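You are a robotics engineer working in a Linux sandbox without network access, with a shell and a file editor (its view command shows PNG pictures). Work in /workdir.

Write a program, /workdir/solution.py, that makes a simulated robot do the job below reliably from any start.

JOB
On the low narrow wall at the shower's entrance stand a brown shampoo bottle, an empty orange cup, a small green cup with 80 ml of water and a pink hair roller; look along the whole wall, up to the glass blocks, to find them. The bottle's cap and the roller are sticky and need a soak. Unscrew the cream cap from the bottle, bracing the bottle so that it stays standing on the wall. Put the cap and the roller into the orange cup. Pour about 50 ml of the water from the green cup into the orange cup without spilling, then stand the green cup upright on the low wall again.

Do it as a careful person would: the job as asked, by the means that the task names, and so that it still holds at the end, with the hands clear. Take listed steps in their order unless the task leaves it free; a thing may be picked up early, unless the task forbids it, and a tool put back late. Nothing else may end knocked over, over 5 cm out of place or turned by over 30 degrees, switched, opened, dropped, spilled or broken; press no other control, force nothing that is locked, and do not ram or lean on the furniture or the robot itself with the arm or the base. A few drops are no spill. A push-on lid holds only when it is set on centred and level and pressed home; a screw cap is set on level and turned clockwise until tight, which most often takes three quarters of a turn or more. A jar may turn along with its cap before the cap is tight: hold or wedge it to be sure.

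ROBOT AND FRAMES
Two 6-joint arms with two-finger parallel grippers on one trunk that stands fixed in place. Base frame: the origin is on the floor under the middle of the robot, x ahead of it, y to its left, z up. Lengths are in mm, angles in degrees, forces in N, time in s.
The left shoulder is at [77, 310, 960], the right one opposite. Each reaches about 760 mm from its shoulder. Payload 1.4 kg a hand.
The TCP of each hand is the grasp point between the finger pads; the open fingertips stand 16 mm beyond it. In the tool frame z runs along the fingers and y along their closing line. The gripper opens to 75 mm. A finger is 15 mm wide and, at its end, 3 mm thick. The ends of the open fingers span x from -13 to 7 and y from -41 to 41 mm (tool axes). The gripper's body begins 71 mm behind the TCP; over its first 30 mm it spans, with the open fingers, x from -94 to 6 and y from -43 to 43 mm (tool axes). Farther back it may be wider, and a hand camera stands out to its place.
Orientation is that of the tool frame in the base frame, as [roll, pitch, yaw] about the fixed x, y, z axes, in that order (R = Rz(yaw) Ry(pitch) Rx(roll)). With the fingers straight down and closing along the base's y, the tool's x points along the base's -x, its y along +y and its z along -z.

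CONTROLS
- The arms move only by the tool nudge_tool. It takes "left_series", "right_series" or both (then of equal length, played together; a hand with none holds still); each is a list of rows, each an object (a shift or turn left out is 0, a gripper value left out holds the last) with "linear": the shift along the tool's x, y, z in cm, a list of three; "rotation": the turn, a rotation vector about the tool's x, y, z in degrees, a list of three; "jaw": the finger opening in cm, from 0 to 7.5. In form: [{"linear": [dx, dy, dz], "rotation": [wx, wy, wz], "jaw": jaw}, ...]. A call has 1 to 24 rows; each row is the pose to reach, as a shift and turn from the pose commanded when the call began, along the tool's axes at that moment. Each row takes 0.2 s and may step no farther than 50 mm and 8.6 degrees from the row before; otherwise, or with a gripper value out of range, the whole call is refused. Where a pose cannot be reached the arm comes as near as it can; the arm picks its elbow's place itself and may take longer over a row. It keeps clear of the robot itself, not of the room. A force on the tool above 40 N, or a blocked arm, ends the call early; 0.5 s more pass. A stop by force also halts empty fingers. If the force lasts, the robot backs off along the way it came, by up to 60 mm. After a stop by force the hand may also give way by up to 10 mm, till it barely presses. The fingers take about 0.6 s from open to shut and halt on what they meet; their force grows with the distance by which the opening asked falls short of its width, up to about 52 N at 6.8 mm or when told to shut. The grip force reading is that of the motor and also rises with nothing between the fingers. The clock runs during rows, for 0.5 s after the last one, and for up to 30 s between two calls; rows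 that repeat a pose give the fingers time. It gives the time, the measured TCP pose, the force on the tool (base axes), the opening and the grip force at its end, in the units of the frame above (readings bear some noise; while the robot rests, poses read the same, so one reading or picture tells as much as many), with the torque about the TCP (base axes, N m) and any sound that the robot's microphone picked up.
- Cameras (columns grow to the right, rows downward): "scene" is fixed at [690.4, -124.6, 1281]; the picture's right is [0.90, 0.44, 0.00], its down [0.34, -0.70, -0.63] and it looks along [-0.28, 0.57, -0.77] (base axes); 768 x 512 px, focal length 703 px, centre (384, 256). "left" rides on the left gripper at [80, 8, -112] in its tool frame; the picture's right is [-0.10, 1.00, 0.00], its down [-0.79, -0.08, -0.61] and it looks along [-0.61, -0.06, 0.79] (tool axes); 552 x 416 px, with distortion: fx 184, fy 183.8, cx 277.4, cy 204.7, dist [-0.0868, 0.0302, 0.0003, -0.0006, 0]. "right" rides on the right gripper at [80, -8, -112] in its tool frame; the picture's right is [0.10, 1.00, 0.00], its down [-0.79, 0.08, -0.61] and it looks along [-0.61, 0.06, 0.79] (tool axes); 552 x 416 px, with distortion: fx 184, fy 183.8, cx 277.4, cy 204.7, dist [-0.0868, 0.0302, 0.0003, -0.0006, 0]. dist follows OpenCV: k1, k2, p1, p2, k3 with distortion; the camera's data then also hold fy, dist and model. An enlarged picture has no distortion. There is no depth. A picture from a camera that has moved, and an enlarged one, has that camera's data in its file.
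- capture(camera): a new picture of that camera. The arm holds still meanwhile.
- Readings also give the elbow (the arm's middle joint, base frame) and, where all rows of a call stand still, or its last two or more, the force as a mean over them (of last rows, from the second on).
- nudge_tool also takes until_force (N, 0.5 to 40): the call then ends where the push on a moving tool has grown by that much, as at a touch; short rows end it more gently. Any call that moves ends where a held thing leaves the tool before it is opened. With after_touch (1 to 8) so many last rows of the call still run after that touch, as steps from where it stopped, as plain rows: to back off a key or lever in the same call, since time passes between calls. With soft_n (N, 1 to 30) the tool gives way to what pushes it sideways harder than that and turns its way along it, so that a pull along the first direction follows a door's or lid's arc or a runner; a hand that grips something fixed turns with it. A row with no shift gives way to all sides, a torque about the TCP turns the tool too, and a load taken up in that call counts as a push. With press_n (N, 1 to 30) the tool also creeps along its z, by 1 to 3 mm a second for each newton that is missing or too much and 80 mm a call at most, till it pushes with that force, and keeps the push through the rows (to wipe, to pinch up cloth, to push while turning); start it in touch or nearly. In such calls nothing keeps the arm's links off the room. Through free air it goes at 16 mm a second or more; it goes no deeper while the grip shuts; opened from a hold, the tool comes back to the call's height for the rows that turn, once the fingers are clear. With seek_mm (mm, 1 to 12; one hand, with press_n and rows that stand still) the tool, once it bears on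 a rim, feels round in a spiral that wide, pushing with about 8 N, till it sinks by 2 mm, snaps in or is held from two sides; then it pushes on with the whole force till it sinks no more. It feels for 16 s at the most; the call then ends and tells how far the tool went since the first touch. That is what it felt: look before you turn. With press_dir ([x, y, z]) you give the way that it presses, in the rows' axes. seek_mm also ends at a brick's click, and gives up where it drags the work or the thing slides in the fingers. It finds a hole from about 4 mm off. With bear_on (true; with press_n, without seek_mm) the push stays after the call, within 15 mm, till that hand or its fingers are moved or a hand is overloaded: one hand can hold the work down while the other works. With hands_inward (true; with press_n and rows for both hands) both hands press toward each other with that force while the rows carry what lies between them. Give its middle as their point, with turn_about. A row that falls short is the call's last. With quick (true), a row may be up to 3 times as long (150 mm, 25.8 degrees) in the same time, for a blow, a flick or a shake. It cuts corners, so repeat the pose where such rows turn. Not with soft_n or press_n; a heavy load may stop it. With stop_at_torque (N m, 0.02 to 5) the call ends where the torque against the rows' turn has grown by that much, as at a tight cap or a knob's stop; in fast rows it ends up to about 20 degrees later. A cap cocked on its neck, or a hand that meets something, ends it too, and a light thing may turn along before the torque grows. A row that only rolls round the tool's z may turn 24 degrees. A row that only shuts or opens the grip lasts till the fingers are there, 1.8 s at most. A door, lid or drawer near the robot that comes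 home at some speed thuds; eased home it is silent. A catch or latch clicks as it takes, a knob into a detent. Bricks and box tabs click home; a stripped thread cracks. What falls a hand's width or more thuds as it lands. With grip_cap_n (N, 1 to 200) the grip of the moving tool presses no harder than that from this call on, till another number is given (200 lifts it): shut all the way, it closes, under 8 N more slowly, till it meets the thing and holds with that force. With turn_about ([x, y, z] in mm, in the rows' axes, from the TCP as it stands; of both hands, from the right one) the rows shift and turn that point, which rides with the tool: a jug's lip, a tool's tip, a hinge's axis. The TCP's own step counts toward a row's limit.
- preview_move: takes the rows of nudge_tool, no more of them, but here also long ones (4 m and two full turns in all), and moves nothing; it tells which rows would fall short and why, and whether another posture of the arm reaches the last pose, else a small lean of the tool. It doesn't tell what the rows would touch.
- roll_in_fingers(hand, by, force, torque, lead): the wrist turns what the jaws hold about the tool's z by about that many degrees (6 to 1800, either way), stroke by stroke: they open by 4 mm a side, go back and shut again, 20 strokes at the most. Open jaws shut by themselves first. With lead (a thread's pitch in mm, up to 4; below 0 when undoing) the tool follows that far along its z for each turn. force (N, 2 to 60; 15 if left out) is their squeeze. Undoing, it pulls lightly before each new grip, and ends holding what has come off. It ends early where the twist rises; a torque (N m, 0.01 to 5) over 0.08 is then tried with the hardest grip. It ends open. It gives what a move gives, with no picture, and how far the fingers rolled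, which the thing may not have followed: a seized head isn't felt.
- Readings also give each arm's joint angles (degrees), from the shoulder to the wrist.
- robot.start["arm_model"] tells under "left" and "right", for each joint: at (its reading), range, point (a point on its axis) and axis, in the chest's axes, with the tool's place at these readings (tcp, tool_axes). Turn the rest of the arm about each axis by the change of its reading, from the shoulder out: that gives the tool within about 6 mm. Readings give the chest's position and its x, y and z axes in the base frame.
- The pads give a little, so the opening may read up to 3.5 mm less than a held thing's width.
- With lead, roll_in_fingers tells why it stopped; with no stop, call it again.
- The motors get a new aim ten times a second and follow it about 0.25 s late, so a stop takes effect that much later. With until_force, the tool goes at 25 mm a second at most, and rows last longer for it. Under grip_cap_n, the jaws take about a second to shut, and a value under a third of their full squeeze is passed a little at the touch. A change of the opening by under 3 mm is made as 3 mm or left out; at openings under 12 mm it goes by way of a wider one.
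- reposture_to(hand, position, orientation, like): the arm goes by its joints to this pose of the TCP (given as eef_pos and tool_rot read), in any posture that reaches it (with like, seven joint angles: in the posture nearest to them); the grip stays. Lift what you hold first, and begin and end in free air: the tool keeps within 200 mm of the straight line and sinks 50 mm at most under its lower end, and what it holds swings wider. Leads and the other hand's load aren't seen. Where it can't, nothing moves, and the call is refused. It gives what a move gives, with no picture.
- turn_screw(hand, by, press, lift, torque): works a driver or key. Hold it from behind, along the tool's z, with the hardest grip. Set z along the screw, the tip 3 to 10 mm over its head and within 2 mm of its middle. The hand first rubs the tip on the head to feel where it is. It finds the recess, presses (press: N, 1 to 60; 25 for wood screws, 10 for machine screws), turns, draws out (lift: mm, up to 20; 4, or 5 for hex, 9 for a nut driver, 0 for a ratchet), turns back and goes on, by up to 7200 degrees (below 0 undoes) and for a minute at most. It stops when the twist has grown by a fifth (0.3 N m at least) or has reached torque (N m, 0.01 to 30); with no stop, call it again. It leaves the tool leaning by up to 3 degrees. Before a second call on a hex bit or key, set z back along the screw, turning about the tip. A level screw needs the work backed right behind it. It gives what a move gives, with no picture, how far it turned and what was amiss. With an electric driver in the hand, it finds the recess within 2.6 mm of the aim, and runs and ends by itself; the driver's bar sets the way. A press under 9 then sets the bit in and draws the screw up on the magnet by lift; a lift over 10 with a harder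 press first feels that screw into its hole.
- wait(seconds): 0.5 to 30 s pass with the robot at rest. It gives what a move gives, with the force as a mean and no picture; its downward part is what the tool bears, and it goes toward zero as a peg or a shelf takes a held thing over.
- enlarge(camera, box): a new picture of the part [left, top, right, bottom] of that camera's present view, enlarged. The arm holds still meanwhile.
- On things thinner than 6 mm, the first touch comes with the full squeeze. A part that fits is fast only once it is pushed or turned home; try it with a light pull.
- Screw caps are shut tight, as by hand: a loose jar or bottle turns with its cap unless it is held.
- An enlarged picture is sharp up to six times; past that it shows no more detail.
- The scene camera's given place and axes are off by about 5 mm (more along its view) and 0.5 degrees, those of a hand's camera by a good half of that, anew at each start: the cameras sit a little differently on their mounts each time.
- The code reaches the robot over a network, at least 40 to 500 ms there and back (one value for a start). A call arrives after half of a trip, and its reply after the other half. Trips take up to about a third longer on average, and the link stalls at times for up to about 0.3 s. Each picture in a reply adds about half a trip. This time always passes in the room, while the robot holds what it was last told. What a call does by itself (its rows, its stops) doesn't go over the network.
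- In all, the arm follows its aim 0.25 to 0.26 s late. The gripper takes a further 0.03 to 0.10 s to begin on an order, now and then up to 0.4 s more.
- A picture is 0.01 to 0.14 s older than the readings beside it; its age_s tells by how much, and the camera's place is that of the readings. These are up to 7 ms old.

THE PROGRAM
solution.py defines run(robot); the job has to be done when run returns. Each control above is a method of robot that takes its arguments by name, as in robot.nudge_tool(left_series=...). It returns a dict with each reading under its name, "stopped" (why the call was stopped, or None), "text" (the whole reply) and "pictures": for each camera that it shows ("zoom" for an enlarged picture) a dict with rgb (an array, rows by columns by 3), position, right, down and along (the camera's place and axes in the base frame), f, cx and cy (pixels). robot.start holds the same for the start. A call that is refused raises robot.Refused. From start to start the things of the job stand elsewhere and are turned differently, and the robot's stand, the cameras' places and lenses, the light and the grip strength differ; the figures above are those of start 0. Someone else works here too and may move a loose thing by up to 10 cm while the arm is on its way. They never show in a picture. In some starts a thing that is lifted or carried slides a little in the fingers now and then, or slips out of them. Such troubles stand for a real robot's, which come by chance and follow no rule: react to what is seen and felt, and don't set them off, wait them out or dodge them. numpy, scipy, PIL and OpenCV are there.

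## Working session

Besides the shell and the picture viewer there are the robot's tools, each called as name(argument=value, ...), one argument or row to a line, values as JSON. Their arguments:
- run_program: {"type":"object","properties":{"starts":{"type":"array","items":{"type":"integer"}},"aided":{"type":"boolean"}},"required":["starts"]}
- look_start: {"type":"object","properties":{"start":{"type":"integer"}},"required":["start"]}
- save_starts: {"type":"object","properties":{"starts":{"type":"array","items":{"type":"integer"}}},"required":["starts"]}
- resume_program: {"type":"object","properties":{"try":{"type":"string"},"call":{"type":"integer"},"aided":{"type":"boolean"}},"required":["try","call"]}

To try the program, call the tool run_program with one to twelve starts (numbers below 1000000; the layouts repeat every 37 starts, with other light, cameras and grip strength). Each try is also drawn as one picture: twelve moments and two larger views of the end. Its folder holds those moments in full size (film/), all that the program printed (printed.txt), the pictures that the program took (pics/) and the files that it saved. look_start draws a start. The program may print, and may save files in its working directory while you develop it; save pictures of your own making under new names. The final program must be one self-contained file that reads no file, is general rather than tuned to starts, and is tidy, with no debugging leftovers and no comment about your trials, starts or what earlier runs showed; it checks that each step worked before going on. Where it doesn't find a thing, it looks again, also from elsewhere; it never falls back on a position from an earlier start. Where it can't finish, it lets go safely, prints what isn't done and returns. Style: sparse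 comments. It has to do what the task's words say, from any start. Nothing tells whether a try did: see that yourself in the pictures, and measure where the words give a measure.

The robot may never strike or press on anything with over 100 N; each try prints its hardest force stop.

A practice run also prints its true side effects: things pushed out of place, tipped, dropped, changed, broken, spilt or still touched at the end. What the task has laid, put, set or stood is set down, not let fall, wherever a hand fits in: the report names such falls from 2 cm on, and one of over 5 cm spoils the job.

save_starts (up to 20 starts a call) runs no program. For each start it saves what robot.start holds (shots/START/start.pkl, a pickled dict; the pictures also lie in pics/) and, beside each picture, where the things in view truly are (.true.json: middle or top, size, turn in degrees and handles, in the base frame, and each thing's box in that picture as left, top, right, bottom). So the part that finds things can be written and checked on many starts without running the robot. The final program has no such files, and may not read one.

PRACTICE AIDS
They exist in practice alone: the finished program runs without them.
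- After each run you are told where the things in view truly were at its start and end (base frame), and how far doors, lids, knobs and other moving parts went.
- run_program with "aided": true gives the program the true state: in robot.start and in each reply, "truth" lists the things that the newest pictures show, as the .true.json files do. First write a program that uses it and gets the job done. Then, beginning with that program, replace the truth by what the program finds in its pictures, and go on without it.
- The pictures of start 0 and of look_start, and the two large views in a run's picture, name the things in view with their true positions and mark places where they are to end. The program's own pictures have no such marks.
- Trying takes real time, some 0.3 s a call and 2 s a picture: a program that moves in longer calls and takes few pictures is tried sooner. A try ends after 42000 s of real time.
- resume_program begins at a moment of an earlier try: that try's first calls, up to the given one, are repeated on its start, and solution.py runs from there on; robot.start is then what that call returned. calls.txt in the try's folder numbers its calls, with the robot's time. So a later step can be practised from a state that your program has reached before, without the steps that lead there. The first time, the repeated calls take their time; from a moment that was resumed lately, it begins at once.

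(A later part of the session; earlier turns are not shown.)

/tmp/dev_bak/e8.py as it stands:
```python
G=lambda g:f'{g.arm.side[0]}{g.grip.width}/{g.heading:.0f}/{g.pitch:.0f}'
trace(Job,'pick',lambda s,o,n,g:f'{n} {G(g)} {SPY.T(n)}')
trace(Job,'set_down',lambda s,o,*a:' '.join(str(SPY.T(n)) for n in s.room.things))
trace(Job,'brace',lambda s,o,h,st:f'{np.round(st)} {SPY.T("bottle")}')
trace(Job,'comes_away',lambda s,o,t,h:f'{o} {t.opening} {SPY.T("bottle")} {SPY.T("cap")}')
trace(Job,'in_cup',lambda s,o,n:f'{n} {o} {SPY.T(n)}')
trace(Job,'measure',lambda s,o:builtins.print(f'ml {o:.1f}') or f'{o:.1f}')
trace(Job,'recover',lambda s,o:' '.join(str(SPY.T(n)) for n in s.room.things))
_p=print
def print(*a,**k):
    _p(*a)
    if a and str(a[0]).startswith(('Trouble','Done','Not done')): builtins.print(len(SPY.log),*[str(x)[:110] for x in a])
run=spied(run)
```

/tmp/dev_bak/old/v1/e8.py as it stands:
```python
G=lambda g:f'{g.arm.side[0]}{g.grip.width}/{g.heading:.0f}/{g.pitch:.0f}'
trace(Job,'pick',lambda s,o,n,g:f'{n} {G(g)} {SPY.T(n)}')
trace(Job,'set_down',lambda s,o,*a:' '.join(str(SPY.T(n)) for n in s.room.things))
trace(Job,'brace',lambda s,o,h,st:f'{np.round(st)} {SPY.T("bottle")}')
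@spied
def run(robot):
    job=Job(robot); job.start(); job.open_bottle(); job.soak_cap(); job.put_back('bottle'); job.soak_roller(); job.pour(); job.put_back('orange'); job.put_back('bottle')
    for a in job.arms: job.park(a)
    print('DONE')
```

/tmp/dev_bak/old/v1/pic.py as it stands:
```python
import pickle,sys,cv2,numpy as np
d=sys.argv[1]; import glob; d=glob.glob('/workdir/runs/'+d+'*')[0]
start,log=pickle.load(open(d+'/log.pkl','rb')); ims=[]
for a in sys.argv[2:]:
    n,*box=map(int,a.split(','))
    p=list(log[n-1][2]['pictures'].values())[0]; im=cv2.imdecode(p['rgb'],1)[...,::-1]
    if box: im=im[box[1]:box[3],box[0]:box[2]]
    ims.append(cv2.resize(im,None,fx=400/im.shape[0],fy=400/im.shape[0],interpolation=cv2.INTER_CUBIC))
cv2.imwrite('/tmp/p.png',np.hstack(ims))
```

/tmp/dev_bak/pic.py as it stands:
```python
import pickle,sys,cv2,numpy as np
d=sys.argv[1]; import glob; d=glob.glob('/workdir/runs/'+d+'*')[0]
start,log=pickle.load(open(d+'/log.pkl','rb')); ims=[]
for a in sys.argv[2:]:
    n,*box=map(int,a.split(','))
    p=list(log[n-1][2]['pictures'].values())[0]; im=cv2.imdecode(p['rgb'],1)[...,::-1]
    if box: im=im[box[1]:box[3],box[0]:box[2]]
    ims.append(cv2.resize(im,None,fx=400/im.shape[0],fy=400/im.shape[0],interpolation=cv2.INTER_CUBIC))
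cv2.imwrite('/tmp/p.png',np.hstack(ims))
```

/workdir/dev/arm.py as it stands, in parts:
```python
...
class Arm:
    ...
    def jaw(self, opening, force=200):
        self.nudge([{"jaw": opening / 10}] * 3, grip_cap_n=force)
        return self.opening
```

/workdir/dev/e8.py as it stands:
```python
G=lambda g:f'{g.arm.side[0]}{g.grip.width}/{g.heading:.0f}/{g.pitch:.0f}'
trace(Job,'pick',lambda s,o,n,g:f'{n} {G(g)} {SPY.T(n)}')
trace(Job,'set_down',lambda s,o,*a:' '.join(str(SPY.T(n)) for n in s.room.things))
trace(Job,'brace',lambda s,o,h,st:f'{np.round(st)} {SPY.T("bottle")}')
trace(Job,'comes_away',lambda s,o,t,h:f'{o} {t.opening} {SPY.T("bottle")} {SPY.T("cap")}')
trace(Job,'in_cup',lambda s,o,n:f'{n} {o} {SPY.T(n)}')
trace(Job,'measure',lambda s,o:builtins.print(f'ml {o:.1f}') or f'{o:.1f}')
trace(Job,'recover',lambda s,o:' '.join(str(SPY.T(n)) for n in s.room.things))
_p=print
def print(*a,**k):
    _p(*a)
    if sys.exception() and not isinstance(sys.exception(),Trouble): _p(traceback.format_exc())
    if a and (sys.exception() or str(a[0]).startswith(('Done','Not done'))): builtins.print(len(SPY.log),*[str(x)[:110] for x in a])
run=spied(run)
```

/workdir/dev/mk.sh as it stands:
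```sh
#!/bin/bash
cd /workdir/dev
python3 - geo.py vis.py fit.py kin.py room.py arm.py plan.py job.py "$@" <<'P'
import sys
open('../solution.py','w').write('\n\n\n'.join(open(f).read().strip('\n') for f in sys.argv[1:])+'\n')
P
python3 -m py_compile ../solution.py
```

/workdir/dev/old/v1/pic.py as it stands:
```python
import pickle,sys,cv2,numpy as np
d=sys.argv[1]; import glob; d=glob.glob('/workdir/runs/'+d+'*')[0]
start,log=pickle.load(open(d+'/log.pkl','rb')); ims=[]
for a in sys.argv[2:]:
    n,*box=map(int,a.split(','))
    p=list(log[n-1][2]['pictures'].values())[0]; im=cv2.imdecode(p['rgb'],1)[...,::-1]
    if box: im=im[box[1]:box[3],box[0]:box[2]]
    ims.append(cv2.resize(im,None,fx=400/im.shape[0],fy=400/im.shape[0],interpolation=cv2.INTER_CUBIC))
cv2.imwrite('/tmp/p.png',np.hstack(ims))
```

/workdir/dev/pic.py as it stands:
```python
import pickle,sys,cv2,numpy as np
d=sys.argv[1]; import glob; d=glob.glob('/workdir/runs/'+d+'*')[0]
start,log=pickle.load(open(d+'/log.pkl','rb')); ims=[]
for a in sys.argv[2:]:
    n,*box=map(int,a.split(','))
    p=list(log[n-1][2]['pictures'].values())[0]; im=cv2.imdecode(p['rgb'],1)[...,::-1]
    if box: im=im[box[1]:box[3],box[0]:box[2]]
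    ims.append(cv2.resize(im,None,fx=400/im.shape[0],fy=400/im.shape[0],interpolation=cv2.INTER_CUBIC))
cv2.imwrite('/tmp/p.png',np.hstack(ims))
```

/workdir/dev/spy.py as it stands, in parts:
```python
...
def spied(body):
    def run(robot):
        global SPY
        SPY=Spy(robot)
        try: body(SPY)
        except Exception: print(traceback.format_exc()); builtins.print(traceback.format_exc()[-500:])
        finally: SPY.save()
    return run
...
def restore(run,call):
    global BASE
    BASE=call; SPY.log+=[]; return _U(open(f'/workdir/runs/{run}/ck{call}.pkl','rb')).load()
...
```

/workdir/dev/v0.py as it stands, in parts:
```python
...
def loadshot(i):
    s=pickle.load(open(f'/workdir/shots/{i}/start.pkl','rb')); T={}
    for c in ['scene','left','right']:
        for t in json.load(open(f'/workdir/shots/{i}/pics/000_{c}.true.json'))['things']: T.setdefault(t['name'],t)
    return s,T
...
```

run_program(
  starts=[76,41,42,45,46,47,49,50,52,56,58,59],
  aided=true,
)

```text
start 76: the program ran to its end; ended at 774 s after 514 calls; force stops 0; side effects: none; picture: runs/044_start76/film.png
truly, at the start (base frame, mm): shampoo bottle middle [356.0, 425.0, 521.0], turned 128.0 degrees; shampoo bottle cap middle [356.0, 425.0, 615.0], turned 128.0 degrees; rinsing cup middle [353.0, 147.0, 488.0], turned 41.0 degrees; heated roller middle [343.0, 49.0, 470.0], turned -36.0 degrees; dosing cup middle [359.0, 258.0, 470.0], turned 11.0 degrees; shower ledge top [350.0, 230.0, 440.0], turned 0.0 degrees
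truly, at the end (base frame, mm): shampoo bottle middle [361.0, 425.0, 521.0], turned 130.0 degrees; shampoo bottle cap middle [352.0, 106.0, 457.0], turned -18.0 degrees; rinsing cup middle [355.0, 114.0, 488.0], turned 42.0 degrees; heated roller middle [360.0, 121.0, 497.0], turned -36.0 degrees; dosing cup middle [354.0, 193.0, 470.0], turned 11.0 degrees; shower ledge top [350.0, 230.0, 440.0], turned 0.0 degrees; washing machine program dial middle [675.0, -425.0, 776.0], turned to -0.0 degrees (shut 0.0, open 315.0)
truly, parts that move: washing machine soap drawer slides from 0 (shut) to 200 (open) mm: 0 at the start, 0 to 0 on the way, 0 at the end; washing machine program dial turns from 0 (shut) to 315 (open) degrees: -0 at the start, -0 to -0 on the way, -0 at the end; washing machine power button slides from 0 (shut) to 2 (open) mm: -0 at the start, -0 to -0 on the way, -0 at the end
ml 63.6
ml 13.6
514 Done.

start 41: the program ran to its end; ended at 1033 s after 685 calls; force stops 0; side effects: none; picture: runs/044_start41/film.png
truly, at the start (base frame, mm): shampoo bottle middle [360.0, 251.0, 521.0], turned 162.0 degrees; shampoo bottle cap middle [360.0, 251.0, 615.0], turned 162.0 degrees; rinsing cup middle [357.0, 90.0, 488.0], turned -111.0 degrees; heated roller middle [371.0, -6.0, 470.0], turned 113.0 degrees; dosing cup middle [350.0, 176.0, 470.0], turned 0.0 degrees; shower ledge top [350.0, 130.0, 440.0], turned 0.0 degrees
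truly, at the end (base frame, mm): shampoo bottle middle [356.0, 255.0, 521.0], turned 165.0 degrees; shampoo bottle cap middle [368.0, 85.0, 458.0], turned -25.0 degrees; rinsing cup middle [359.0, 86.0, 488.0], turned -110.0 degrees; heated roller middle [352.0, 89.0, 497.0], turned 106.0 degrees; dosing cup middle [360.0, 164.0, 470.0], turned -1.0 degrees; shower ledge top [350.0, 130.0, 440.0], turned 0.0 degrees
truly, parts that move: washing machine program dial turns from 0 (shut) to 315 (open) degrees: -0 at the start, -0 to -0 on the way, -0 at the end; washing machine soap drawer slides from 0 (shut) to 200 (open) mm: 0 at the start, 0 to 0 on the way, 0 at the end
50 Trouble: the roller does not show where it was
ml 61.1
ml 9.2
685 Done.

start 42: the program ran to its end; ended at 1016 s after 560 calls; force stops 0; side effects: none; picture: runs/044_start42/film.png
truly, at the start (base frame, mm): shampoo bottle middle [342.0, 306.0, 521.0], turned -111.0 degrees; shampoo bottle cap middle [342.0, 306.0, 615.0], turned -111.0 degrees; rinsing cup middle [360.0, 100.0, 488.0], turned -170.0 degrees; heated roller middle [335.0, -57.0, 470.0], turned -66.0 degrees; dosing cup middle [362.0, 215.0, 470.0], turned 175.0 degrees; shower ledge top [350.0, 130.0, 440.0], turned 0.0 degrees
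truly, at the end (base frame, mm): shampoo bottle middle [345.0, 305.0, 521.0], turned -113.0 degrees; shampoo bottle cap middle [370.0, 97.0, 457.0], turned 174.0 degrees; rinsing cup middle [361.0, 99.0, 488.0], turned -169.0 degrees; heated roller middle [354.0, 102.0, 497.0], turned -54.0 degrees; dosing cup middle [361.0, 175.0, 470.0], turned -145.0 degrees; shower ledge top [350.0, 130.0, 440.0], turned 0.0 degrees
truly, parts that move: washing machine program dial turns from 0 (shut) to 315 (open) degrees: -0 at the start, -0 to -0 on the way, -0 at the end; washing machine soap drawer slides from 0 (shut) to 200 (open) mm: 0 at the start, 0 to 0 on the way, 0 at the end
ml 61.6
ml 13.6
560 Done.

start 45: the program ran to its end; ended at 1405 s after 836 calls; force stops 0; side effects: none; picture: runs/044_start45/film.png
truly, at the start (base frame, mm): shampoo bottle middle [351.0, 337.0, 521.0], turned 143.0 degrees; shampoo bottle cap middle [351.0, 337.0, 615.0], turned 143.0 degrees; rinsing cup middle [344.0, 157.0, 488.0], turned -66.0 degrees; heated roller middle [351.0, 62.0, 470.0], turned -4.0 degrees; dosing cup middle [350.0, 245.0, 470.0], turned 0.0 degrees; shower ledge top [350.0, 180.0, 440.0], turned 0.0 degrees
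truly, at the end (base frame, mm): shampoo bottle middle [352.0, 338.0, 521.0], turned 138.0 degrees; shampoo bottle cap middle [349.0, 150.0, 458.0], turned -52.0 degrees; rinsing cup middle [346.0, 157.0, 488.0], turned -66.0 degrees; heated roller middle [343.0, 163.0, 497.0], turned 1.0 degrees; dosing cup middle [359.0, 231.0, 470.0], turned 78.0 degrees; shower ledge top [350.0, 180.0, 440.0], turned 0.0 degrees
truly, parts that move: washing machine soap drawer slides from 0 (shut) to 200 (open) mm: 0 at the start, 0 to 0 on the way, 0 at the end; washing machine program dial turns from 0 (shut) to 315 (open) degrees: -0 at the start, -0 to -0 on the way, -0 at the end
238 Trouble: the bottle does not show where it was
ml 62.6
ml 13.2
836 Done.

start 46: the program ran to its end; ended at 321 s after 69 calls; force stops 0; side effects: none; picture: runs/044_start46/film.png
truly, at the start (base frame, mm): shampoo bottle middle [339.0, 387.0, 521.0], turned -109.0 degrees; shampoo bottle cap middle [339.0, 387.0, 615.0], turned -109.0 degrees; rinsing cup middle [350.0, 146.0, 488.0], turned 0.0 degrees; heated roller middle [366.0, 54.0, 470.0], turned 143.0 degrees; dosing cup middle [345.0, 232.0, 470.0], turned 30.0 degrees; shower ledge top [350.0, 180.0, 440.0], turned 0.0 degrees
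truly, at the end (base frame, mm): shampoo bottle middle [339.0, 387.0, 521.0], turned -109.0 degrees; shampoo bottle cap middle [339.0, 387.0, 615.0], turned -109.0 degrees; rinsing cup middle [350.0, 146.0, 488.0], turned 0.0 degrees; heated roller middle [366.0, 54.0, 470.0], turned 143.0 degrees; dosing cup middle [345.0, 232.0, 470.0], turned 30.0 degrees; shower ledge top [350.0, 180.0, 440.0], turned 0.0 degrees; washing machine program dial middle [675.0, -475.0, 776.0], turned to -0.0 degrees (shut 0.0, open 315.0)
truly, parts that move: washing machine soap drawer slides from 0 (shut) to 200 (open) mm: 0 at the start, 0 to 0 on the way, 0 at the end; washing machine program dial turns from 0 (shut) to 315 (open) degrees: -0 at the start, -0 to -0 on the way, -0 at the end
47 Trouble: there is no place where both hands get at the bottle
53 Trouble: there is no place where both hands get at the bottle
56 Trouble: there is no place where both hands get at the bottle
59 Trouble: there is no place where both hands get at the bottle
62 Trouble: there is no place where both hands get at the bottle
65 Trouble: there is no place where both hands get at the bottle
69 Not done: unscrew the cap and put it into the orange cup; put the roller into the orange cup; pour the water a

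start 47: the program ran to its end; ended at 636 s after 453 calls; force stops 0; side effects: none; picture: runs/044_start47/film.png
truly, at the start (base frame, mm): shampoo bottle middle [353.0, 342.0, 521.0], turned 92.0 degrees; shampoo bottle cap middle [353.0, 342.0, 615.0], turned 92.0 degrees; rinsing cup middle [349.0, 119.0, 488.0], turned 168.0 degrees; heated roller middle [356.0, -48.0, 470.0], turned 82.0 degrees; dosing cup middle [352.0, 236.0, 470.0], turned 83.0 degrees; shower ledge top [350.0, 180.0, 440.0], turned 0.0 degrees
truly, at the end (base frame, mm): shampoo bottle middle [356.0, 342.0, 521.0], turned 92.0 degrees; shampoo bottle cap middle [368.0, 102.0, 457.0], turned -35.0 degrees; rinsing cup middle [360.0, 97.0, 488.0], turned 170.0 degrees; heated roller middle [353.0, 93.0, 497.0], turned 111.0 degrees; dosing cup middle [358.0, 171.0, 470.0], turned 163.0 degrees; shower ledge top [350.0, 180.0, 440.0], turned 0.0 degrees
truly, parts that move: washing machine soap drawer slides from 0 (shut) to 200 (open) mm: 0 at the start, 0 to 0 on the way, 0 at the end; washing machine program dial turns from 0 (shut) to 315 (open) degrees: -0 at the start, -0 to -0 on the way, -0 at the end
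ml 63.1
ml 15.6
453 Done.

start 49: the program ran to its end; ended at 839 s after 610 calls; force stops 0; side effects: none; picture: runs/044_start49/film.png
truly, at the start (base frame, mm): shampoo bottle middle [346.0, 334.0, 521.0], turned 3.0 degrees; shampoo bottle cap middle [346.0, 334.0, 615.0], turned 3.0 degrees; rinsing cup middle [350.0, 133.0, 488.0], turned 0.0 degrees; heated roller middle [365.0, 55.0, 470.0], turned 100.0 degrees; dosing cup middle [362.0, 258.0, 470.0], turned -12.0 degrees; shower ledge top [350.0, 180.0, 440.0], turned 0.0 degrees
truly, at the end (base frame, mm): shampoo bottle middle [349.0, 332.0, 521.0], turned 3.0 degrees; shampoo bottle cap middle [358.0, 137.0, 458.0], turned 17.0 degrees; rinsing cup middle [351.0, 133.0, 488.0], turned 1.0 degrees; heated roller middle [344.0, 130.0, 497.0], turned 104.0 degrees; dosing cup middle [356.0, 207.0, 470.0], turned 27.0 degrees; shower ledge top [350.0, 180.0, 440.0], turned 0.0 degrees
truly, parts that move: washing machine soap drawer slides from 0 (shut) to 200 (open) mm: 0 at the start, 0 to 0 on the way, 0 at the end; washing machine program dial turns from 0 (shut) to 315 (open) degrees: -0 at the start, -0 to -0 on the way, -0 at the end
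ml 61.6
ml 11.6
610 Done.

start 50: the program ran to its end; ended at 660 s after 451 calls; force stops 0; side effects: none; picture: runs/044_start50/film.png
truly, at the start (base frame, mm): shampoo bottle middle [289.0, 289.0, 521.0], turned -109.0 degrees; shampoo bottle cap middle [289.0, 289.0, 615.0], turned -109.0 degrees; rinsing cup middle [300.0, 53.0, 488.0], turned 0.0 degrees; heated roller middle [297.0, -37.0, 470.0], turned -23.0 degrees; dosing cup middle [304.0, 192.0, 470.0], turned 83.0 degrees; shower ledge top [300.0, 180.0, 440.0], turned 0.0 degrees
truly, at the end (base frame, mm): shampoo bottle middle [299.0, 289.0, 521.0], turned -113.0 degrees; shampoo bottle cap middle [305.0, 29.0, 458.0], turned 140.0 degrees; rinsing cup middle [311.0, 35.0, 488.0], turned -1.0 degrees; heated roller middle [314.0, 42.0, 497.0], turned -15.0 degrees; dosing cup middle [305.0, 109.0, 470.0], turned 166.0 degrees; shower ledge top [300.0, 180.0, 440.0], turned 0.0 degrees; washing machine soap drawer middle [716.0, -294.0, 770.0], slid to 0.0 (shut 0.0, open 200.0)
truly, parts that move: washing machine soap drawer slides from 0 (shut) to 200 (open) mm: 0 at the start, 0 to 0 on the way, 0 at the end; washing machine program dial turns from 0 (shut) to 315 (open) degrees: -0 at the start, -0 to -0 on the way, -0 at the end; washing machine power button slides from 0 (shut) to 2 (open) mm: -0 at the start, -0 to -0 on the way, -0 at the end
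ml 61.6
ml 11.2
451 Done.

start 52: the program ran to its end; ended at 2691 s after 1391 calls; force stops 0; side effects: dosing cup tipped; spilled 62 ml or g; dosing cup was dropped, not set down; something was spilt; picture: runs/044_start52/film.png
truly, at the start (base frame, mm): shampoo bottle middle [347.0, 301.0, 521.0], turned 111.0 degrees; shampoo bottle cap middle [347.0, 301.0, 615.0], turned 110.0 degrees; rinsing cup middle [345.0, 128.0, 488.0], turned -125.0 degrees; heated roller middle [354.0, 32.0, 470.0], turned 69.0 degrees; dosing cup middle [350.0, 220.0, 470.0], turned 0.0 degrees; shower ledge top [350.0, 180.0, 440.0], turned 0.0 degrees
truly, at the end (base frame, mm): shampoo bottle middle [348.0, 302.0, 521.0], turned 110.0 degrees; shampoo bottle cap middle [363.0, 135.0, 460.0], turned -44.0 degrees; rinsing cup middle [356.0, 126.0, 488.0], turned -126.0 degrees; heated roller middle [351.0, 123.0, 505.0], turned 92.0 degrees; dosing cup middle [421.0, 128.0, 57.0], turned -5.0 degrees; shower ledge top [350.0, 180.0, 440.0], turned 0.0 degrees; washing machine program dial middle [675.0, -475.0, 776.0], turned to -0.0 degrees (shut 0.0, open 315.0)
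truly, parts that move: washing machine soap drawer slides from 0 (shut) to 200 (open) mm: 0 at the start, 0 to 0 on the way, 0 at the end; washing machine program dial turns from 0 (shut) to 315 (open) degrees: -0 at the start, -0 to -0 on the way, -0 at the end
49 Trouble: moved: roller
ml 61.1
430 Trouble: the left arm was stopped: stopped in row 8 (left hand): the held thing left the tool; the commanded p
514 Trouble: not found: green
596 Trouble: not found: green
678 Trouble: not found: green
760 Trouble: not found: green
842 Trouble: not found: green
979 Trouble: not found: green
1061 Trouble: not found: green
1143 Trouble: not found: green
1225 Trouble: not found: green
1307 Trouble: not found: green
1389 Trouble: not found: green
1391 Not done: pour the water and stand the green cup down; put the bottle and the orange cup back

start 56: the program ran to its end; ended at 770 s after 484 calls; force stops 0; side effects: none; picture: runs/044_start56/film.png
truly, at the start (base frame, mm): shampoo bottle middle [339.0, 346.0, 521.0], turned -169.0 degrees; shampoo bottle cap middle [339.0, 346.0, 615.0], turned -169.0 degrees; rinsing cup middle [343.0, 92.0, 488.0], turned 93.0 degrees; heated roller middle [364.0, -37.0, 470.0], turned -161.0 degrees; dosing cup middle [339.0, 221.0, 470.0], turned -124.0 degrees; shower ledge top [350.0, 180.0, 440.0], turned 0.0 degrees
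truly, at the end (base frame, mm): shampoo bottle middle [341.0, 345.0, 521.0], turned -163.0 degrees; shampoo bottle cap middle [366.0, 75.0, 458.0], turned 152.0 degrees; rinsing cup middle [360.0, 81.0, 488.0], turned 92.0 degrees; heated roller middle [354.0, 85.0, 497.0], turned -144.0 degrees; dosing cup middle [356.0, 157.0, 470.0], turned -84.0 degrees; shower ledge top [350.0, 180.0, 440.0], turned 0.0 degrees; washing machine program dial middle [675.0, -475.0, 776.0], turned to -0.0 degrees (shut 0.0, open 315.0)
truly, parts that move: washing machine program dial turns from 0 (shut) to 315 (open) degrees: -0 at the start, -0 to -0 on the way, -0 at the end; washing machine soap drawer slides from 0 (shut) to 200 (open) mm: 0 at the start, 0 to 0 on the way, 0 at the end; washing machine power button slides from 0 (shut) to 2 (open) mm: -0 at the start, -0 to -0 on the way, -0 at the end
344 Trouble: the left arm was stopped: stopped in row 5 (left hand): the held thing left the tool; the commanded p
ml 61.6
ml 10.4
484 Done.

start 58: the program ran to its end; ended at 819 s after 513 calls; force stops 0; side effects: none; picture: runs/044_start58/film.png
truly, at the start (base frame, mm): shampoo bottle middle [345.0, 282.0, 521.0], turned -122.0 degrees; shampoo bottle cap middle [345.0, 282.0, 615.0], turned -122.0 degrees; rinsing cup middle [350.0, 84.0, 488.0], turned 0.0 degrees; heated roller middle [365.0, 12.0, 470.0], turned 44.0 degrees; dosing cup middle [355.0, 180.0, 470.0], turned -111.0 degrees; shower ledge top [350.0, 130.0, 440.0], turned 0.0 degrees
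truly, at the end (base frame, mm): shampoo bottle middle [350.0, 284.0, 521.0], turned -124.0 degrees; shampoo bottle cap middle [358.0, 41.0, 458.0], turned 161.0 degrees; rinsing cup middle [361.0, 49.0, 488.0], turned 1.0 degrees; heated roller middle [362.0, 56.0, 497.0], turned 76.0 degrees; dosing cup middle [356.0, 131.0, 470.0], turned -31.0 degrees; shower ledge top [350.0, 130.0, 440.0], turned 0.0 degrees
truly, parts that move: washing machine soap drawer slides from 0 (shut) to 200 (open) mm: 0 at the start, 0 to 0 on the way, 0 at the end; washing machine program dial turns from 0 (shut) to 315 (open) degrees: -0 at the start, -0 to -0 on the way, -0 at the end
ml 62.6
ml 14.0
513 Done.

start 59: the program ran to its end; ended at 952 s after 560 calls; force stops 0; side effects: none; picture: runs/044_start59/film.png
truly, at the start (base frame, mm): shampoo bottle middle [343.0, 360.0, 521.0], turned -119.0 degrees; shampoo bottle cap middle [343.0, 360.0, 615.0], turned -120.0 degrees; rinsing cup middle [350.0, 126.0, 488.0], turned 0.0 degrees; heated roller middle [348.0, 0.0, 470.0], turned 152.0 degrees; dosing cup middle [339.0, 266.0, 470.0], turned -157.0 degrees; shower ledge top [350.0, 180.0, 440.0], turned 0.0 degrees
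truly, at the end (base frame, mm): shampoo bottle middle [348.0, 358.0, 521.0], turned -117.0 degrees; shampoo bottle cap middle [362.0, 126.0, 458.0], turned 112.0 degrees; rinsing cup middle [354.0, 123.0, 488.0], turned 0.0 degrees; heated roller middle [347.0, 123.0, 497.0], turned 174.0 degrees; dosing cup middle [362.0, 198.0, 470.0], turned -70.0 degrees; shower ledge top [350.0, 180.0, 440.0], turned 0.0 degrees
truly, parts that move: washing machine soap drawer slides from 0 (shut) to 200 (open) mm: 0 at the start, 0 to 0 on the way, 0 at the end; washing machine program dial turns from 0 (shut) to 315 (open) degrees: -0 at the start, -0 to -0 on the way, -0 at the end
ml 61.6
ml 12.8
560 Done.
```

```bash
cd /workdir/runs; grep -n "held thing left" -B16 -A8 044_start52/trace.txt | cut -c1-260 | head -60; echo; grep -n "held thing left" -B8 -A8 044_start56/trace.txt | cut -c1-260; grep -h "held" 044_start52/trace.txt | cut -c1-120
```

```text
253-[408 646s cpu0.1]  survey unseen  moved 
254-[409 646s] l look o0.94/49 g0.92/67 b0.00/0 vague 1.8 jump [ 0.8  0.5  1.4 -0.6 -0.1  0. ] things 2.1 0.1 0.0
255-[411 651s cpu0.0] l travel q [-12.  82.  95.  10. -40. 102.] err [-0.01, 0.17, -0.1, -0.18, -0.3, -0.19]
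256-[412 651s cpu0.1]  survey unseen  moved 
257-[414 654s cpu0.0] l line [379.  165.8 528.1] miss [ 0.8 -0.   0.4 -0.  -0.4  0. ]
258-[415 654s] l look o0.91/32 g0.93/71 b0.00/0 vague 1.5 jump [-0.4 -1.1 -1.6 -0.   0.1 -0. ] things 1.5 0.2 0.0
259-[418 658s cpu0.0] l line [372.4 147.4 505.2] miss [ 0.1  0.2  0.1 -0.2  0.2 -0. ]
260-[419 658s] l look o0.85/28 g0.83/71 b0.00/0 vague 1.3 jump [ 0.1 -0.3  0.1 -0.  -0.1 -0.1] things 0.0 0.2 0.0
261-[422 662s cpu0.0] l line [366.7 132.2 486. ] miss [ 0.1  0.8 -0.4 -0.1  0.1  0.2]
262-[423 662s] l look o1.00/14 g0.86/69 b0.00/0 vague 1.3 jump [-0.1 -0.   0.2 -0.   0.   0. ] things 0.0 0.5 0.0
263-[424 664s cpu0.0] l line [366.6 131.7 486. ] miss [-0.6  0.4 -0.5 -0.   0.2  0.2]
264-[425 667s cpu0.0] l jaw (0, 20) 57.4
265-[427 670s cpu0.0] l line [365.9 132.4 491.4] miss [-1.   0.3  0.2  0.1  0.3  0.1]
266-[428 670s] l look held 0.95/94 [30.   0.7 35.1] [-35.6   0.  -44.9] o0.86/19 b0.00/0 vague 1.3 jump [-0.1 -0.5 -0.5 -0.1  0.  -0. ] things 0.0 0.0
267-CK 428 after pick
268-[428 670s cpu2.0]  pick green l58/250/50 green[360, 130, 476] y77 t0
269:  !! 430 nudge_tool stopped in row 8 (left hand): the held thing left the tool; the commanded pose is now the measured one ['heard: thud, thud']
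270:Trouble: the left arm was stopped: stopped in row 8 (left hand): the held thing left the tool; the commanded pose is now the measured one
271-[432 675s cpu0.2]  survey unseen  moved 
272-[433 677s cpu0.0] l jaw (60,) 59.4
273-[436 686s cpu0.0] l travel q [ -3. -17. 126.  72.   0.  49.] err [0.2, -0.87, 0.24, -0.09, -0.15, 0.08]
274-[437 686s cpu0.1]  survey unseen {'green'} moved 
275-[439 690s cpu0.0] l travel q [  2.  22. 149.  -2. -16.  53.] err [0.05, 0.16, 0.11, 0.3, 0.26, 0.16]
276-[440 690s] l look o0.93/26 b0.99/67 vague 2.0 jump [-1.9  3.1  1.6  0.3  0.1  0.2] things 0.0 1.1
277-[442 694s cpu0.0] l travel q [ -3. -16. 126.  71.  -0.  48.] err [0.11, -0.16, 0.03, -0.1, -0.23, 0.01]
278-[446 707s cpu0.1] r travel q [ 60.  73.  54.  37.  13. -88.] err [0.14, -0.13, 0.32, -0.55, 0.07, -0.16]

186-[332 538s cpu0.0] l jaw (0, 25) 65.4
187-[335 543s cpu0.0] l line [345.4 235.9 582.3] miss [ 0.5 -1.2  0.8 -0.2 -0.2 -0.3]
188-[336 543s] l look held 1.00/76 [-66.   -0.  121.7] [ 27.9  -0.2 -50.1] r1.00/20 o0.00/0 g0.89/8 vague 1.4 jump [-0.3  0.3 -0.1  0.   0.1  0.1] things 0.0 0.0 0.0
189-CK 336 after pick
190-[336 543s cpu1.5]  pick bottle l68/327/120 bottle[335, 232, 527] y-118 t1
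191-[339 553s] l look held 0.96/67 [-72.2  -0.  130.7] [ 27.8   0.  -50.1] r0.00/0 o0.00/0 g0.00/0 vague 2.0 jump [ 0.7  0.5  0.7  0.3 -0.2 -0.1] things 0.0 0.0 0.0
192-[342 558s cpu0.0] l line [354.6 350.9 595.4] miss [-0.7  0.9 -0.4  0.2  0.2  0.2]
193-[343 558s] l look held 0.85/55 [-81.4  -0.  137.3] [ 27.3  -0.1 -50.4] r0.00/0 o0.00/0 g0.00/0 vague 2.2 jump [ 0.5  0.2  0.2  0.1 -0.2 -0. ] things 0.0 0.0 0.0
194:  !! 344 nudge_tool stopped in row 5 (left hand): the held thing left the tool; the commanded pose is now the measured one []
195:Trouble: the left arm was stopped: stopped in row 5 (left hand): the held thing left the tool; the commanded pose is now the measured one
196-[346 562s cpu0.2]  survey unseen  moved 
197-[347 565s cpu0.0] l jaw (75,) 74.7
198-[352 575s cpu0.0] l travel q [ -6. -36. 126.  59.   8.  45.] err [0.1, -0.56, 0.25, 0.07, -0.58, -0.58]
199-[353 575s cpu0.2]  survey unseen  moved 
200-[353 575s cpu0.5]  recover roller[364, -37, 470] y-161 t0 orange[361, 81, 488] y92 t0 green[359, 157, 470] y-85 t0 bottle[341, 345, 521] y-163 t0
201-[354 578s cpu0.0] l jaw (58,) 57.6
202-[357 587s cpu0.0] l travel q [-51.  58.  91.  18.  13. -50.] err [0.16, -0.14, 0.18, -0.27, 0.18, 0.09]
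203-[358 587s cpu0.2]  survey unseen {'green'} moved 
[79 146s] l look held 0.85/88 [ 0.6 -0.2 80.3] [ -0.2   0.2 -57.3] g0.70/68 r0.96/24 b0.00/0 vague 1.1 jump [ 0.1  0.2 -
[81 150s] l look held 0.85/88 [ 0.2 -0.2 80.8] [  0.    0.2 -57.3] g0.87/45 r1.00/25 b0.00/0 vague 1.2 jump [ 0.4 -0.4  
[84 152s] l look held 0.83/86 [ 0.3 -0.  80.7] [  0.    0.1 -57.3] g0.85/46 r1.00/23 b0.00/0 vague 1.2 jump [-0.   0.1 -
[124 200s] l look held 0.79/103 [-10.   -0.1  44.8] [ 11.2   0.1 -56.2] r0.24/4 b0.00/0 o0.84/63 vague 1.3 jump [ 0.   0
[128 216s] l look held 0.85/112 [-8.6 -0.4 45.1] [ 11.7   0.  -56.1] r0.91/29 b1.00/46 o0.77/85 vague 1.1 jump [-0.6 -0.
[130 218s] l look held 0.84/122 [-8.4 -0.9 44.8] [ 11.5   0.1 -56.1] r0.79/27 b1.00/47 o0.86/95 vague 1.0 jump [ 0.4 -0.
[168 267s] l look held 0.72/70 [ -1.3  -0.1 180.6] [ -0.2   0.3 -57.3] r0.00/0 o0.00/0 g0.83/5 vague 1.8 jump [-0.1  0. 
[171 276s] l look held 0.81/79 [ -1.3  -0.2 179.6] [  0.1   0.2 -57.3] r0.00/0 o1.00/13 g0.65/13 vague 2.2 jump [-0.2  0
[174 279s] l look held 0.87/84 [ -1.8  -0.1 179.8] [  0.2   0.4 -57.3] r0.00/0 o1.00/13 g0.74/14 vague 2.5 jump [-0.2 -0
[272 448s] l look held 0.90/37 [-5.4  0.2 17. ] [ 20.3   0.4 -53.6] r1.00/28 o0.93/28 g1.00/9 b0.75/6 vague 1.6 jump [-1
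[284 471s] l look held 0.88/36 [-6.1  0.1 17.2] [ 20.6   0.4 -53.4] r0.97/39 o1.00/34 g1.00/5 b0.86/24 vague 1.5 jump [ 
[289 476s] l look held 0.90/37 [-5.8 -0.5 16.6] [ 20.8   0.2 -53.4] r1.00/41 o0.97/37 g1.00/7 b0.86/19 vague 1.2 jump [-
[295 483s] l look held 0.83/34 [-5.7 -0.9 16.1] [ 20.7   0.  -53.4] r1.00/46 o1.00/44 g1.00/6 b0.97/36 vague 1.1 jump [ 
[327 527s] l look held 0.62/61 [ -0.6   0.1 133.2] [ -0.7   0.1 -57.3] r0.00/0 o0.00/0 g0.63/12 vague 1.8 jump [-0.1  0.
[330 536s] l look held 0.47/46 [ -0.3   0.1 133.6] [ -1.2  -0.1 -57.3] r0.00/0 o0.00/0 g1.00/1 vague 2.2 jump [ 0.1  0. 
[333 539s] l look held 0.47/47 [ -0.    0.  133.1] [ -1.5   0.  -57.3] r0.00/0 o0.00/0 g0.00/0 vague 2.4 jump [ 0.1  0.1
[373 588s] l look held 0.93/64 [15.3 -0.6 59.6] [-14.5  -0.4 -55.4] o0.95/104 g0.44/31 b0.00/0 vague 1.1 jump [ 0.1  0.1
[378 593s] l look held 0.88/60 [16. -1. 59.] [-15.2  -0.2 -55.3] o1.00/58 g0.60/30 b0.97/88 vague 1.3 jump [-0.1  0.1  1
[384 599s] l look held 0.93/63 [16.  -0.9 59.5] [-14.8  -0.  -55.4] o1.00/59 g0.55/27 b0.99/87 vague 1.2 jump [-0.3 -0. 
[389 606s] l look held 0.63/42 [15.8 -0.5 60.2] [-14.6   0.  -55.4] o1.00/65 g0.54/31 b0.96/67 vague 1.1 jump [-0.  -0.3
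[428 670s] l look held 0.95/94 [30.   0.7 35.1] [-35.6   0.  -44.9] o0.86/19 b0.00/0 vague 1.3 jump [-0.1 -0.5 -0.5 -0.1
  !! 430 nudge_tool stopped in row 8 (left hand): the held thing left the tool; the commanded pose is now the measured o
Trouble: the left arm was stopped: stopped in row 8 (left hand): the held thing left the tool; the commanded pose is now
[919 1672s] l look held 0.92/94 [ 1.2  0.3 82.1] [  0.2  -0.1 -57.3] b0.00/0 vague 1.8 jump [-0.   0.   0.   0.  -0.   0
[921 1675s] l look held 0.83/85 [ 1.6  0.1 81.8] [  0.1  -0.3 -57.3] b0.00/0 vague 2.1 jump [-0.2  0.1  0.   0.   0.  -0
[926 1680s] l look held 0.84/86 [ 1.5  0.1 81.8] [  0.1  -0.2 -57.3] b0.00/0 vague 2.4 jump [ 0.2 -0.2 -0.  -0.  -0.1  0
```

```bash
cd /workdir/dev; cat ../runs/044_start46/trace.txt | cut -c1-220 | head -32; python3 t_all.py 9; python3 -c "
from v0 import loadshot
print(loadshot(9)[1])" | cut -c1-900
```

```text
[3 0s cpu0.1] r calibrate (array([ 3.1, -0.7, -1.4]), 0.96)
[4 0s] r look o1.00/35 g0.56/14 r0.96/22 vague 4.0 jump [-16.1  -4.6  -1.6   3.5   1.5  -2.3] things 0.9 0.0 0.0
[7 12s cpu0.0] r travel q [-13.  14. 112.  56.  -3.  55.] err [-0.38, -0.2, 0.04, 0.06, -0.13, 0.27]
[8 12s cpu0.1] l calibrate (array([-2. , -1.9, -0.5]), 0.96)
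[9 12s] l look o0.91/30 g1.00/18 r0.80/8 vague 5.1 jump [-16.9  -9.6   3.6  -2.    2.1   0. ] things 0.0 0.0 0.0
[14 35s cpu2.6] l travel q [-18. -30. 123.  56.   5.  49.] err [-0.14, 0.28, 0.65, 0.27, 0.23, 0.08]
[15 35s cpu0.4]  survey unseen {'bottle'} moved 
[18 44s cpu0.0] l travel q [-18.  41. 114.  23.  -1. -26.] err [-0.45, 0.22, 0.02, -0.47, 0.11, -0.27]
[19 44s] l look o0.83/39 g0.89/33 r0.97/29 vague 2.2 jump [  6.1 -10.   -6.   -0.3   0.3   0.2] things 0.6 0.3 0.0
[22 53s cpu0.0] l travel q [-15. -32. 124.  57.   4.  51.] err [-0.01, -0.68, 0.04, -0.08, 0.15, -0.42]
[25 63s cpu0.0] r travel q [52. 74. 55. 36.  7. 22.] err [-0.05, -0.16, 0.16, -0.18, 0.1, -0.04]
[26 63s] r look o0.89/55 g0.74/23 r1.00/44 vague 1.9 jump [-5.5  0.8 -1.3  0.2  0.6  0.1] things 0.6 0.0 1.0
[28 67s cpu0.0] r travel q [ 50.  40. 113.   9.  -3.  -2.] err [0.12, 0.58, -0.56, 0.22, 0.04, -0.01]
[29 67s cpu0.1] r calibrate (array([ 3.1, -0.7, -1.4]), 0.96)
[30 67s] r look o0.95/42 g0.62/10 r1.00/30 b0.92/12 vague 2.2 jump [ 1.2 -0.6  0.9  0.1 -0.   0. ] things 1.0 0.0 0.0 0.0
[33 77s cpu0.0] r travel q [ 53.  59.  87.  22.  11. -94.] err [0.03, 0.03, -0.32, 0.5, 0.29, -0.17]
[34 77s cpu0.1] r calibrate (array([ 3.1, -0.7, -1.4]), 0.96)
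[35 77s] r look o0.96/53 g1.00/24 r1.00/36 b1.00/65 vague 1.5 jump [ 0.3 -0.8  0.7 -0.2 -0.3 -0. ] things 1.0 0.0 0.3 2.1
[38 88s cpu0.0] r travel q [  1.  14. 113.  56.  -3. -51.] err [0.05, -0.28, 0.02, 0.4, -0.09, -0.05]
[40 94s cpu0.0] l travel q [-24.  38. 117.  23.  -1.  28.] err [0.01, 0.19, -0.05, -0.16, -0.02, 0.61]
[41 94s cpu0.1] l calibrate (array([-2. , -1.9, -0.5]), 0.96)
[42 94s] l look o0.95/41 g1.00/39 r1.00/14 b1.00/17 vague 2.2 jump [ 0.4  0.3 -1.  -0.1 -0.2 -0.2] things 0.6 0.3 0.0 0.0
[45 107s cpu0.1] l travel q [-23.  34. 155. -25.  12. -89.] err [0.04, 0.44, 0.14, -0.0, -0.06, -0.42]
[46 107s cpu0.1] l calibrate (array([-2. , -1.9, -0.5]), 0.96)
[47 107s] l look o0.88/59 g0.67/28 r1.00/24 b1.00/38 vague 1.5 jump [-1.5 -1.4  2.   0.1  0.2  0.1] things 0.5 0.0 0.0 0.5
CK 47 after start
Trouble: there is no place where both hands get at the bottle
[49 140s cpu0.2]  survey unseen  moved 
[52 152s cpu0.0] l travel q [-14. -32. 124.  57.   4.  52.] err [0.25, -0.19, 0.05, -0.35, -0.2, -0.29]
[53 152s cpu0.2]  survey unseen  moved 
[53 152s cpu0.5]  recover orange[350, 146, 488] y0 t0 green[345, 232, 470] y30 t0 roller[366, 54, 470] y143 t0 bottle[339, 387, 521] y-109 t0
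Trouble: there is no place where both hands get at the bottle
9 r-126>-183 l37/230/90 m20; o-34>-119 l66/310/90 m17; g52>-45 l58/80/90 m19; b207>28 l31/270/130 m18; BRACE r 71 20 120  b28>207 l41/-109/130 m8; ROL l37/260/74 POUR l58/250/50 250 0 g-45>41 l58/60/90 m20; o-119>-34 l66/310/90 m17; 14s
{'shampoo bottle': {'name': 'shampoo bottle', 'centre': [339.0, 387.0, 521.0], 'size': [68.0, 41.0, 162.0], 'yaw': -109.0, 'tilt': 0, 'foot_top_z': [440.0, 602.0], 'box': [469, 294, 519, 379]}, 'shampoo bottle cap': {'name': 'shampoo bottle cap', 'centre': [339.0, 387.0, 615.0], 'size': [31.0, 31.0, 22.0], 'yaw': -109.0, 'tilt': 0, 'foot_top_z': [604.0, 626.0], 'box': [489, 282, 510, 304]}, 'rinsing cup': {'name': 'rinsing cup', 'centre': [350.0, 146.0, 488.0], 'size': [68.0, 66.0, 95.0], 'yaw': 0.0, 'tilt': 0, 'foot_top_z': [440.0, 535.0], 'box': [323, 317, 365, 384]}, 'heated roller': {'name': 'heated roller', 'centre': [366.0, 54.0, 470.0], 'size': [38.0, 36.0, 60.0], 'yaw': 143.0, 'tilt': 0, 'foot_top_z': [440.0, 500.0], 'box': [276, 344, 303, 387]}, 'dosing cup': {'name': 'dosing cup', 'centre': [345.0, 232.0, 470.0], 'size': [60.0, 58.0, 60.0], 'yaw': 30.0, 'tilt': 0, 'foot_top_z':
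```

```bash
cd /workdir/runs/044_start52; python3 - <<'E'
import pickle,numpy as np
np.set_printoptions(precision=1,suppress=True,linewidth=200)
st,log=pickle.load(open('log.pkl','rb'))
for i in range(422,434):
    n,kw,e=log[i-1]
    T={t['name']:t for t in e.get('truth',[]) or []}
    print(i,n,{k:(len(v) if isinstance(v,list) and 'series' in k else v) for k,v in kw.items()},e.get('t'),e.get('left_eef_pos'),e.get('left_tool_rot'),e.get('left_opening'),e.get('left_grasp_force'),e.get('left_contact_force'),[(k[:4],b['centre'],b['tilt']) for k,b in T.items() if k in('dosing cup','rinsing cup','heated roller')])
for r in log[429][1]['left_series']: print(np.round(r['linear'],2),np.round(r['rotation'],1))
print(log[429][2]['text'])
E
cd /workdir/dev; python3 pic.py 044_start52 423 428 432
```

```text
422 nudge_tool {'left_series': 2} 662.4 [359.9, 124.5, 486.6] [179.0, 40.8, 68.3] 74.9 0.1 [1.1, -0.2, -2.2] [('rins', [359.0, 58.0, 488.0], 0), ('heat', [354.0, 55.0, 505.0], 13), ('dosi', [362.0, 129.0, 470.0], 0)]
423 enlarge {'camera': 'left', 'box': [0, 0, 552, 416]} None None None None None None [('rins', [359.0, 58.0, 488.0], 0), ('heat', [354.0, 55.0, 505.0], 13), ('dosi', [362.0, 129.0, 470.0], 0)]
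424 nudge_tool {'left_series': 3} 664.0 [359.1, 123.5, 486.3] [179.1, 40.8, 68.3] 74.9 0.1 [-0.9, 1.3, -0.1] [('rins', [359.0, 58.0, 488.0], 0), ('heat', [354.0, 55.0, 505.0], 13), ('dosi', [362.0, 129.0, 470.0], 0)]
425 nudge_tool {'left_series': 3, 'grip_cap_n': 20} 666.8 [359.1, 123.4, 486.4] [179.0, 40.8, 68.2] 57.4 16.6 [0.5, 0.5, 0.0] [('rins', [359.0, 58.0, 488.0], 0), ('heat', [354.0, 55.0, 505.0], 13), ('dosi', [362.0, 129.0, 470.0], 0)]
426 nudge_tool {'left_series': 5} 668.5 [354.4, 125.0, 489.8] [179.6, 40.8, 68.7] 57.4 16.3 [1.3, 0.3, -4.3] [('rins', [359.0, 58.0, 488.0], 0), ('heat', [354.0, 55.0, 505.0], 13), ('dosi', [357.0, 131.0, 473.0], 0)]
427 nudge_tool {'left_series': 2} 669.5 [358.2, 123.9, 492.6] [179.5, 40.8, 68.6] 57.4 16.3 [-0.4, 1.0, -3.8] [('rins', [359.0, 58.0, 488.0], 0), ('heat', [354.0, 55.0, 505.0], 13), ('dosi', [360.0, 130.0, 476.0], 0)]
428 enlarge {'camera': 'left', 'box': [0, 0, 552, 416]} None None None None None None [('rins', [359.0, 58.0, 488.0], 0), ('heat', [354.0, 55.0, 505.0], 13), ('dosi', [360.0, 130.0, 476.0], 0)]
429 preview_move {'left_series': 8} None None None None None None [('rins', [359.0, 58.0, 488.0], 0), ('heat', [354.0, 55.0, 505.0], 13), ('dosi', [360.0, 130.0, 476.0], 0)]
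430 nudge_tool {'left_series': 9} 673.4 [374.8, 118.6, 537.8] [-179.9, 39.2, 68.9] 28.1 0.0 [-2.2, 0.3, 2.6] [('rins', [359.0, 58.0, 488.0], 0), ('heat', [354.0, 55.0, 505.0], 13), ('dosi', [592.0, 341.0, 57.0], 85)]
431 wait {'seconds': 1} 675.1 [375.3, 118.7, 537.9] [-179.9, 39.2, 69.1] 0.0 44.4 [0.6, -0.3, 0.5] [('rins', [359.0, 58.0, 488.0], 0), ('heat', [354.0, 55.0, 505.0], 13), ('dosi', [421.0, 128.0, 57.0], 85)]
432 enlarge {'camera': 'scene', 'box': [99, 151, 634, 511]} None None None None None None [('rins', [359.0, 58.0, 488.0], 0), ('heat', [354.0, 55.0, 505.0], 13), ('dosi', [421.0, 128.0, 57.0], 85)]
433 nudge_tool {'left_series': 3, 'grip_cap_n': 200} 677.1 [374.9, 119.3, 538.0] [-179.7, 39.2, 69.2] 59.4 0.1 [-1.0, 0.4, 1.0] [('rins', [359.0, 58.0, 488.0], 0), ('heat', [354.0, 55.0, 505.0], 13), ('dosi', [421.0, 128.0, 57.0], 85)]
[-0.1 -0.5 -0.1] [ 0.8  0.3 -0.6]
[-0.4 -0.4 -0.4] [ 0.8  0.4 -0.8]
[-0.8 -0.1 -0.9] [ 0.8  0.7 -0.8]
[-1.3  0.3 -1.6] [ 0.8  1.  -0.7]
[-1.8  0.7 -2.2] [ 0.7  1.2 -0.6]
[-2.2  1.  -2.8] [ 0.7  1.5 -0.6]
[-2.6  1.4 -3.4] [ 0.7  1.7 -0.5]
[-2.9  1.6 -3.7] [ 0.7  1.9 -0.4]
[-3.   1.6 -3.9] [ 0.7  2.  -0.4]
t: 673.4
left_eef_pos: [374.8, 118.6, 537.8]
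left_tool_rot: [-179.9, 39.2, 68.9]
left_contact_force: [-2.2, 0.3, 2.6]
left_ft_torque: [0.02, 0.01, -0.01]
left_opening: 28.1
left_grasp_force: 0.0
left_joint angles: [18.7, 79.8, 0.0, 94.9, 7.4, 50.8, -93.2]
left_elbow: [325.1, 210.1, 1007.1]
right_eef_pos: [319.0, -342.9, 882.4]
right_tool_rot: [-178.5, -0.5, 168.7]
right_contact_force: [-0.1, 0.4, -0.1]
right_ft_torque: [0.0, -0.04, 0.0]
right_opening: 62.0
right_grasp_force: 0.1
right_joint angles: [-8.9, 12.2, 0.0, 113.9, 54.5, 91.5, 2.4]
right_elbow: [135.0, -312.0, 1217.8]
left joints allow a turn about the tool's z of: [20.0, -220.0]
chest position: [-0.0, 0.1, 959.9]
chest axes: [[1.0, 0.0, 0.0], [0.0, 1.0, 0.0], [0.0, 0.0, 1.0]]
heard: thud, thud
stopped in row 8 (left hand): the held thing left the tool; the commanded pose is now the measured one
```

View /tmp/p.png

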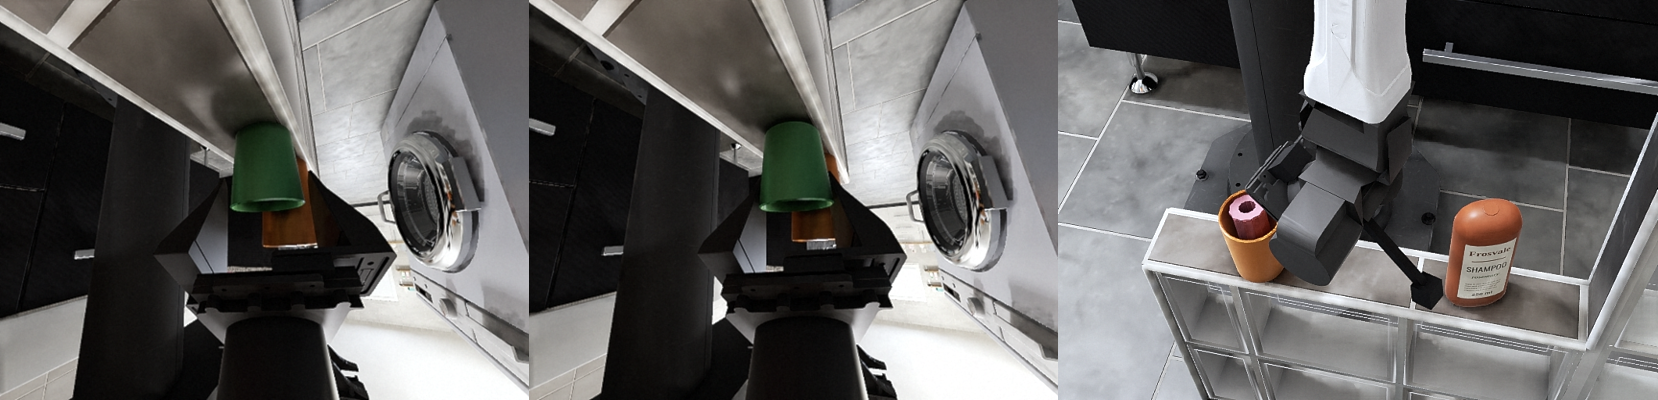

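```bash
cd /workdir/dev; grep -l "held thing left" ../runs/*/trace.txt; grep -h "held thing left" -B6 ../runs/03*/trace.txt ../runs/040*/trace.txt | cut -c1-220 | head -20; cat > e19.py <<'E'


def body(robot):
    job=restore('044_start52',428); room=job.room; arm=job.left
    log=pickle.load(open('/workdir/runs/044_start52/log.pkl','rb'))[1]
    arm.jaw(0,40); builtins.print(arm.opening, robot.log[-1][2]['left_grasp_force'])
    o=robot.nudge_tool(**log[429][1]); builtins.print(o['stopped'],o['left_opening'],o['left_eef_pos'],robot.T('green'))
    o=robot.wait(seconds=2); builtins.print(o['stopped'],o['left_opening'],robot.T('green'))
run=spied(body)
E
./mk.sh spy.py e8.py e19.py
```

```text
../runs/014_start16/trace.txt
../runs/038_start0/trace.txt
../runs/044_start52/trace.txt
../runs/044_start56/trace.txt
[167 241s cpu0.0] l line [644.9 443.5 636.1] miss [-1.1  1.5 -0.3 -0.   0.4  0.1] F [0.9 0.9 0.6]
[168 241s] l look r0.00/0 b0.98/111 g0.00/0 o0.00/0 vague 1.4 jump [-0.1  0.1 -0.4  0.  -0.   0.1] things 0.0 0.2 0.0 0.0
[173 247s cpu0.0] l line [659.6 456.1 620. ] miss [ 0.1  1.4  1.8  0.1 -0.3  0.1] F [11.4  1.7 -6.7]
[174 247s] l look r0.00/0 b0.96/108 g0.00/0 o0.00/0 vague 1.3 jump [-0.2  0.   0.   0.   0.   0.1] things 0.0 0.5 0.0 0.0
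[177 251s cpu0.0] l line [660.  456.4 620. ] miss [-0.   0.1 -0.5 -0.  -0.  -0.1] F [-7.2 -0.7  4.2]
[178 253s cpu0.0] l jaw (0, 45) 29.7
  !! 182 nudge_tool stopped in row 2 (left hand): the held thing left the tool; the commanded pose is now the measured one []
Trouble: the left arm was stopped: stopped in row 2 (left hand): the held thing left the tool; the commanded pose is now the measured one
```

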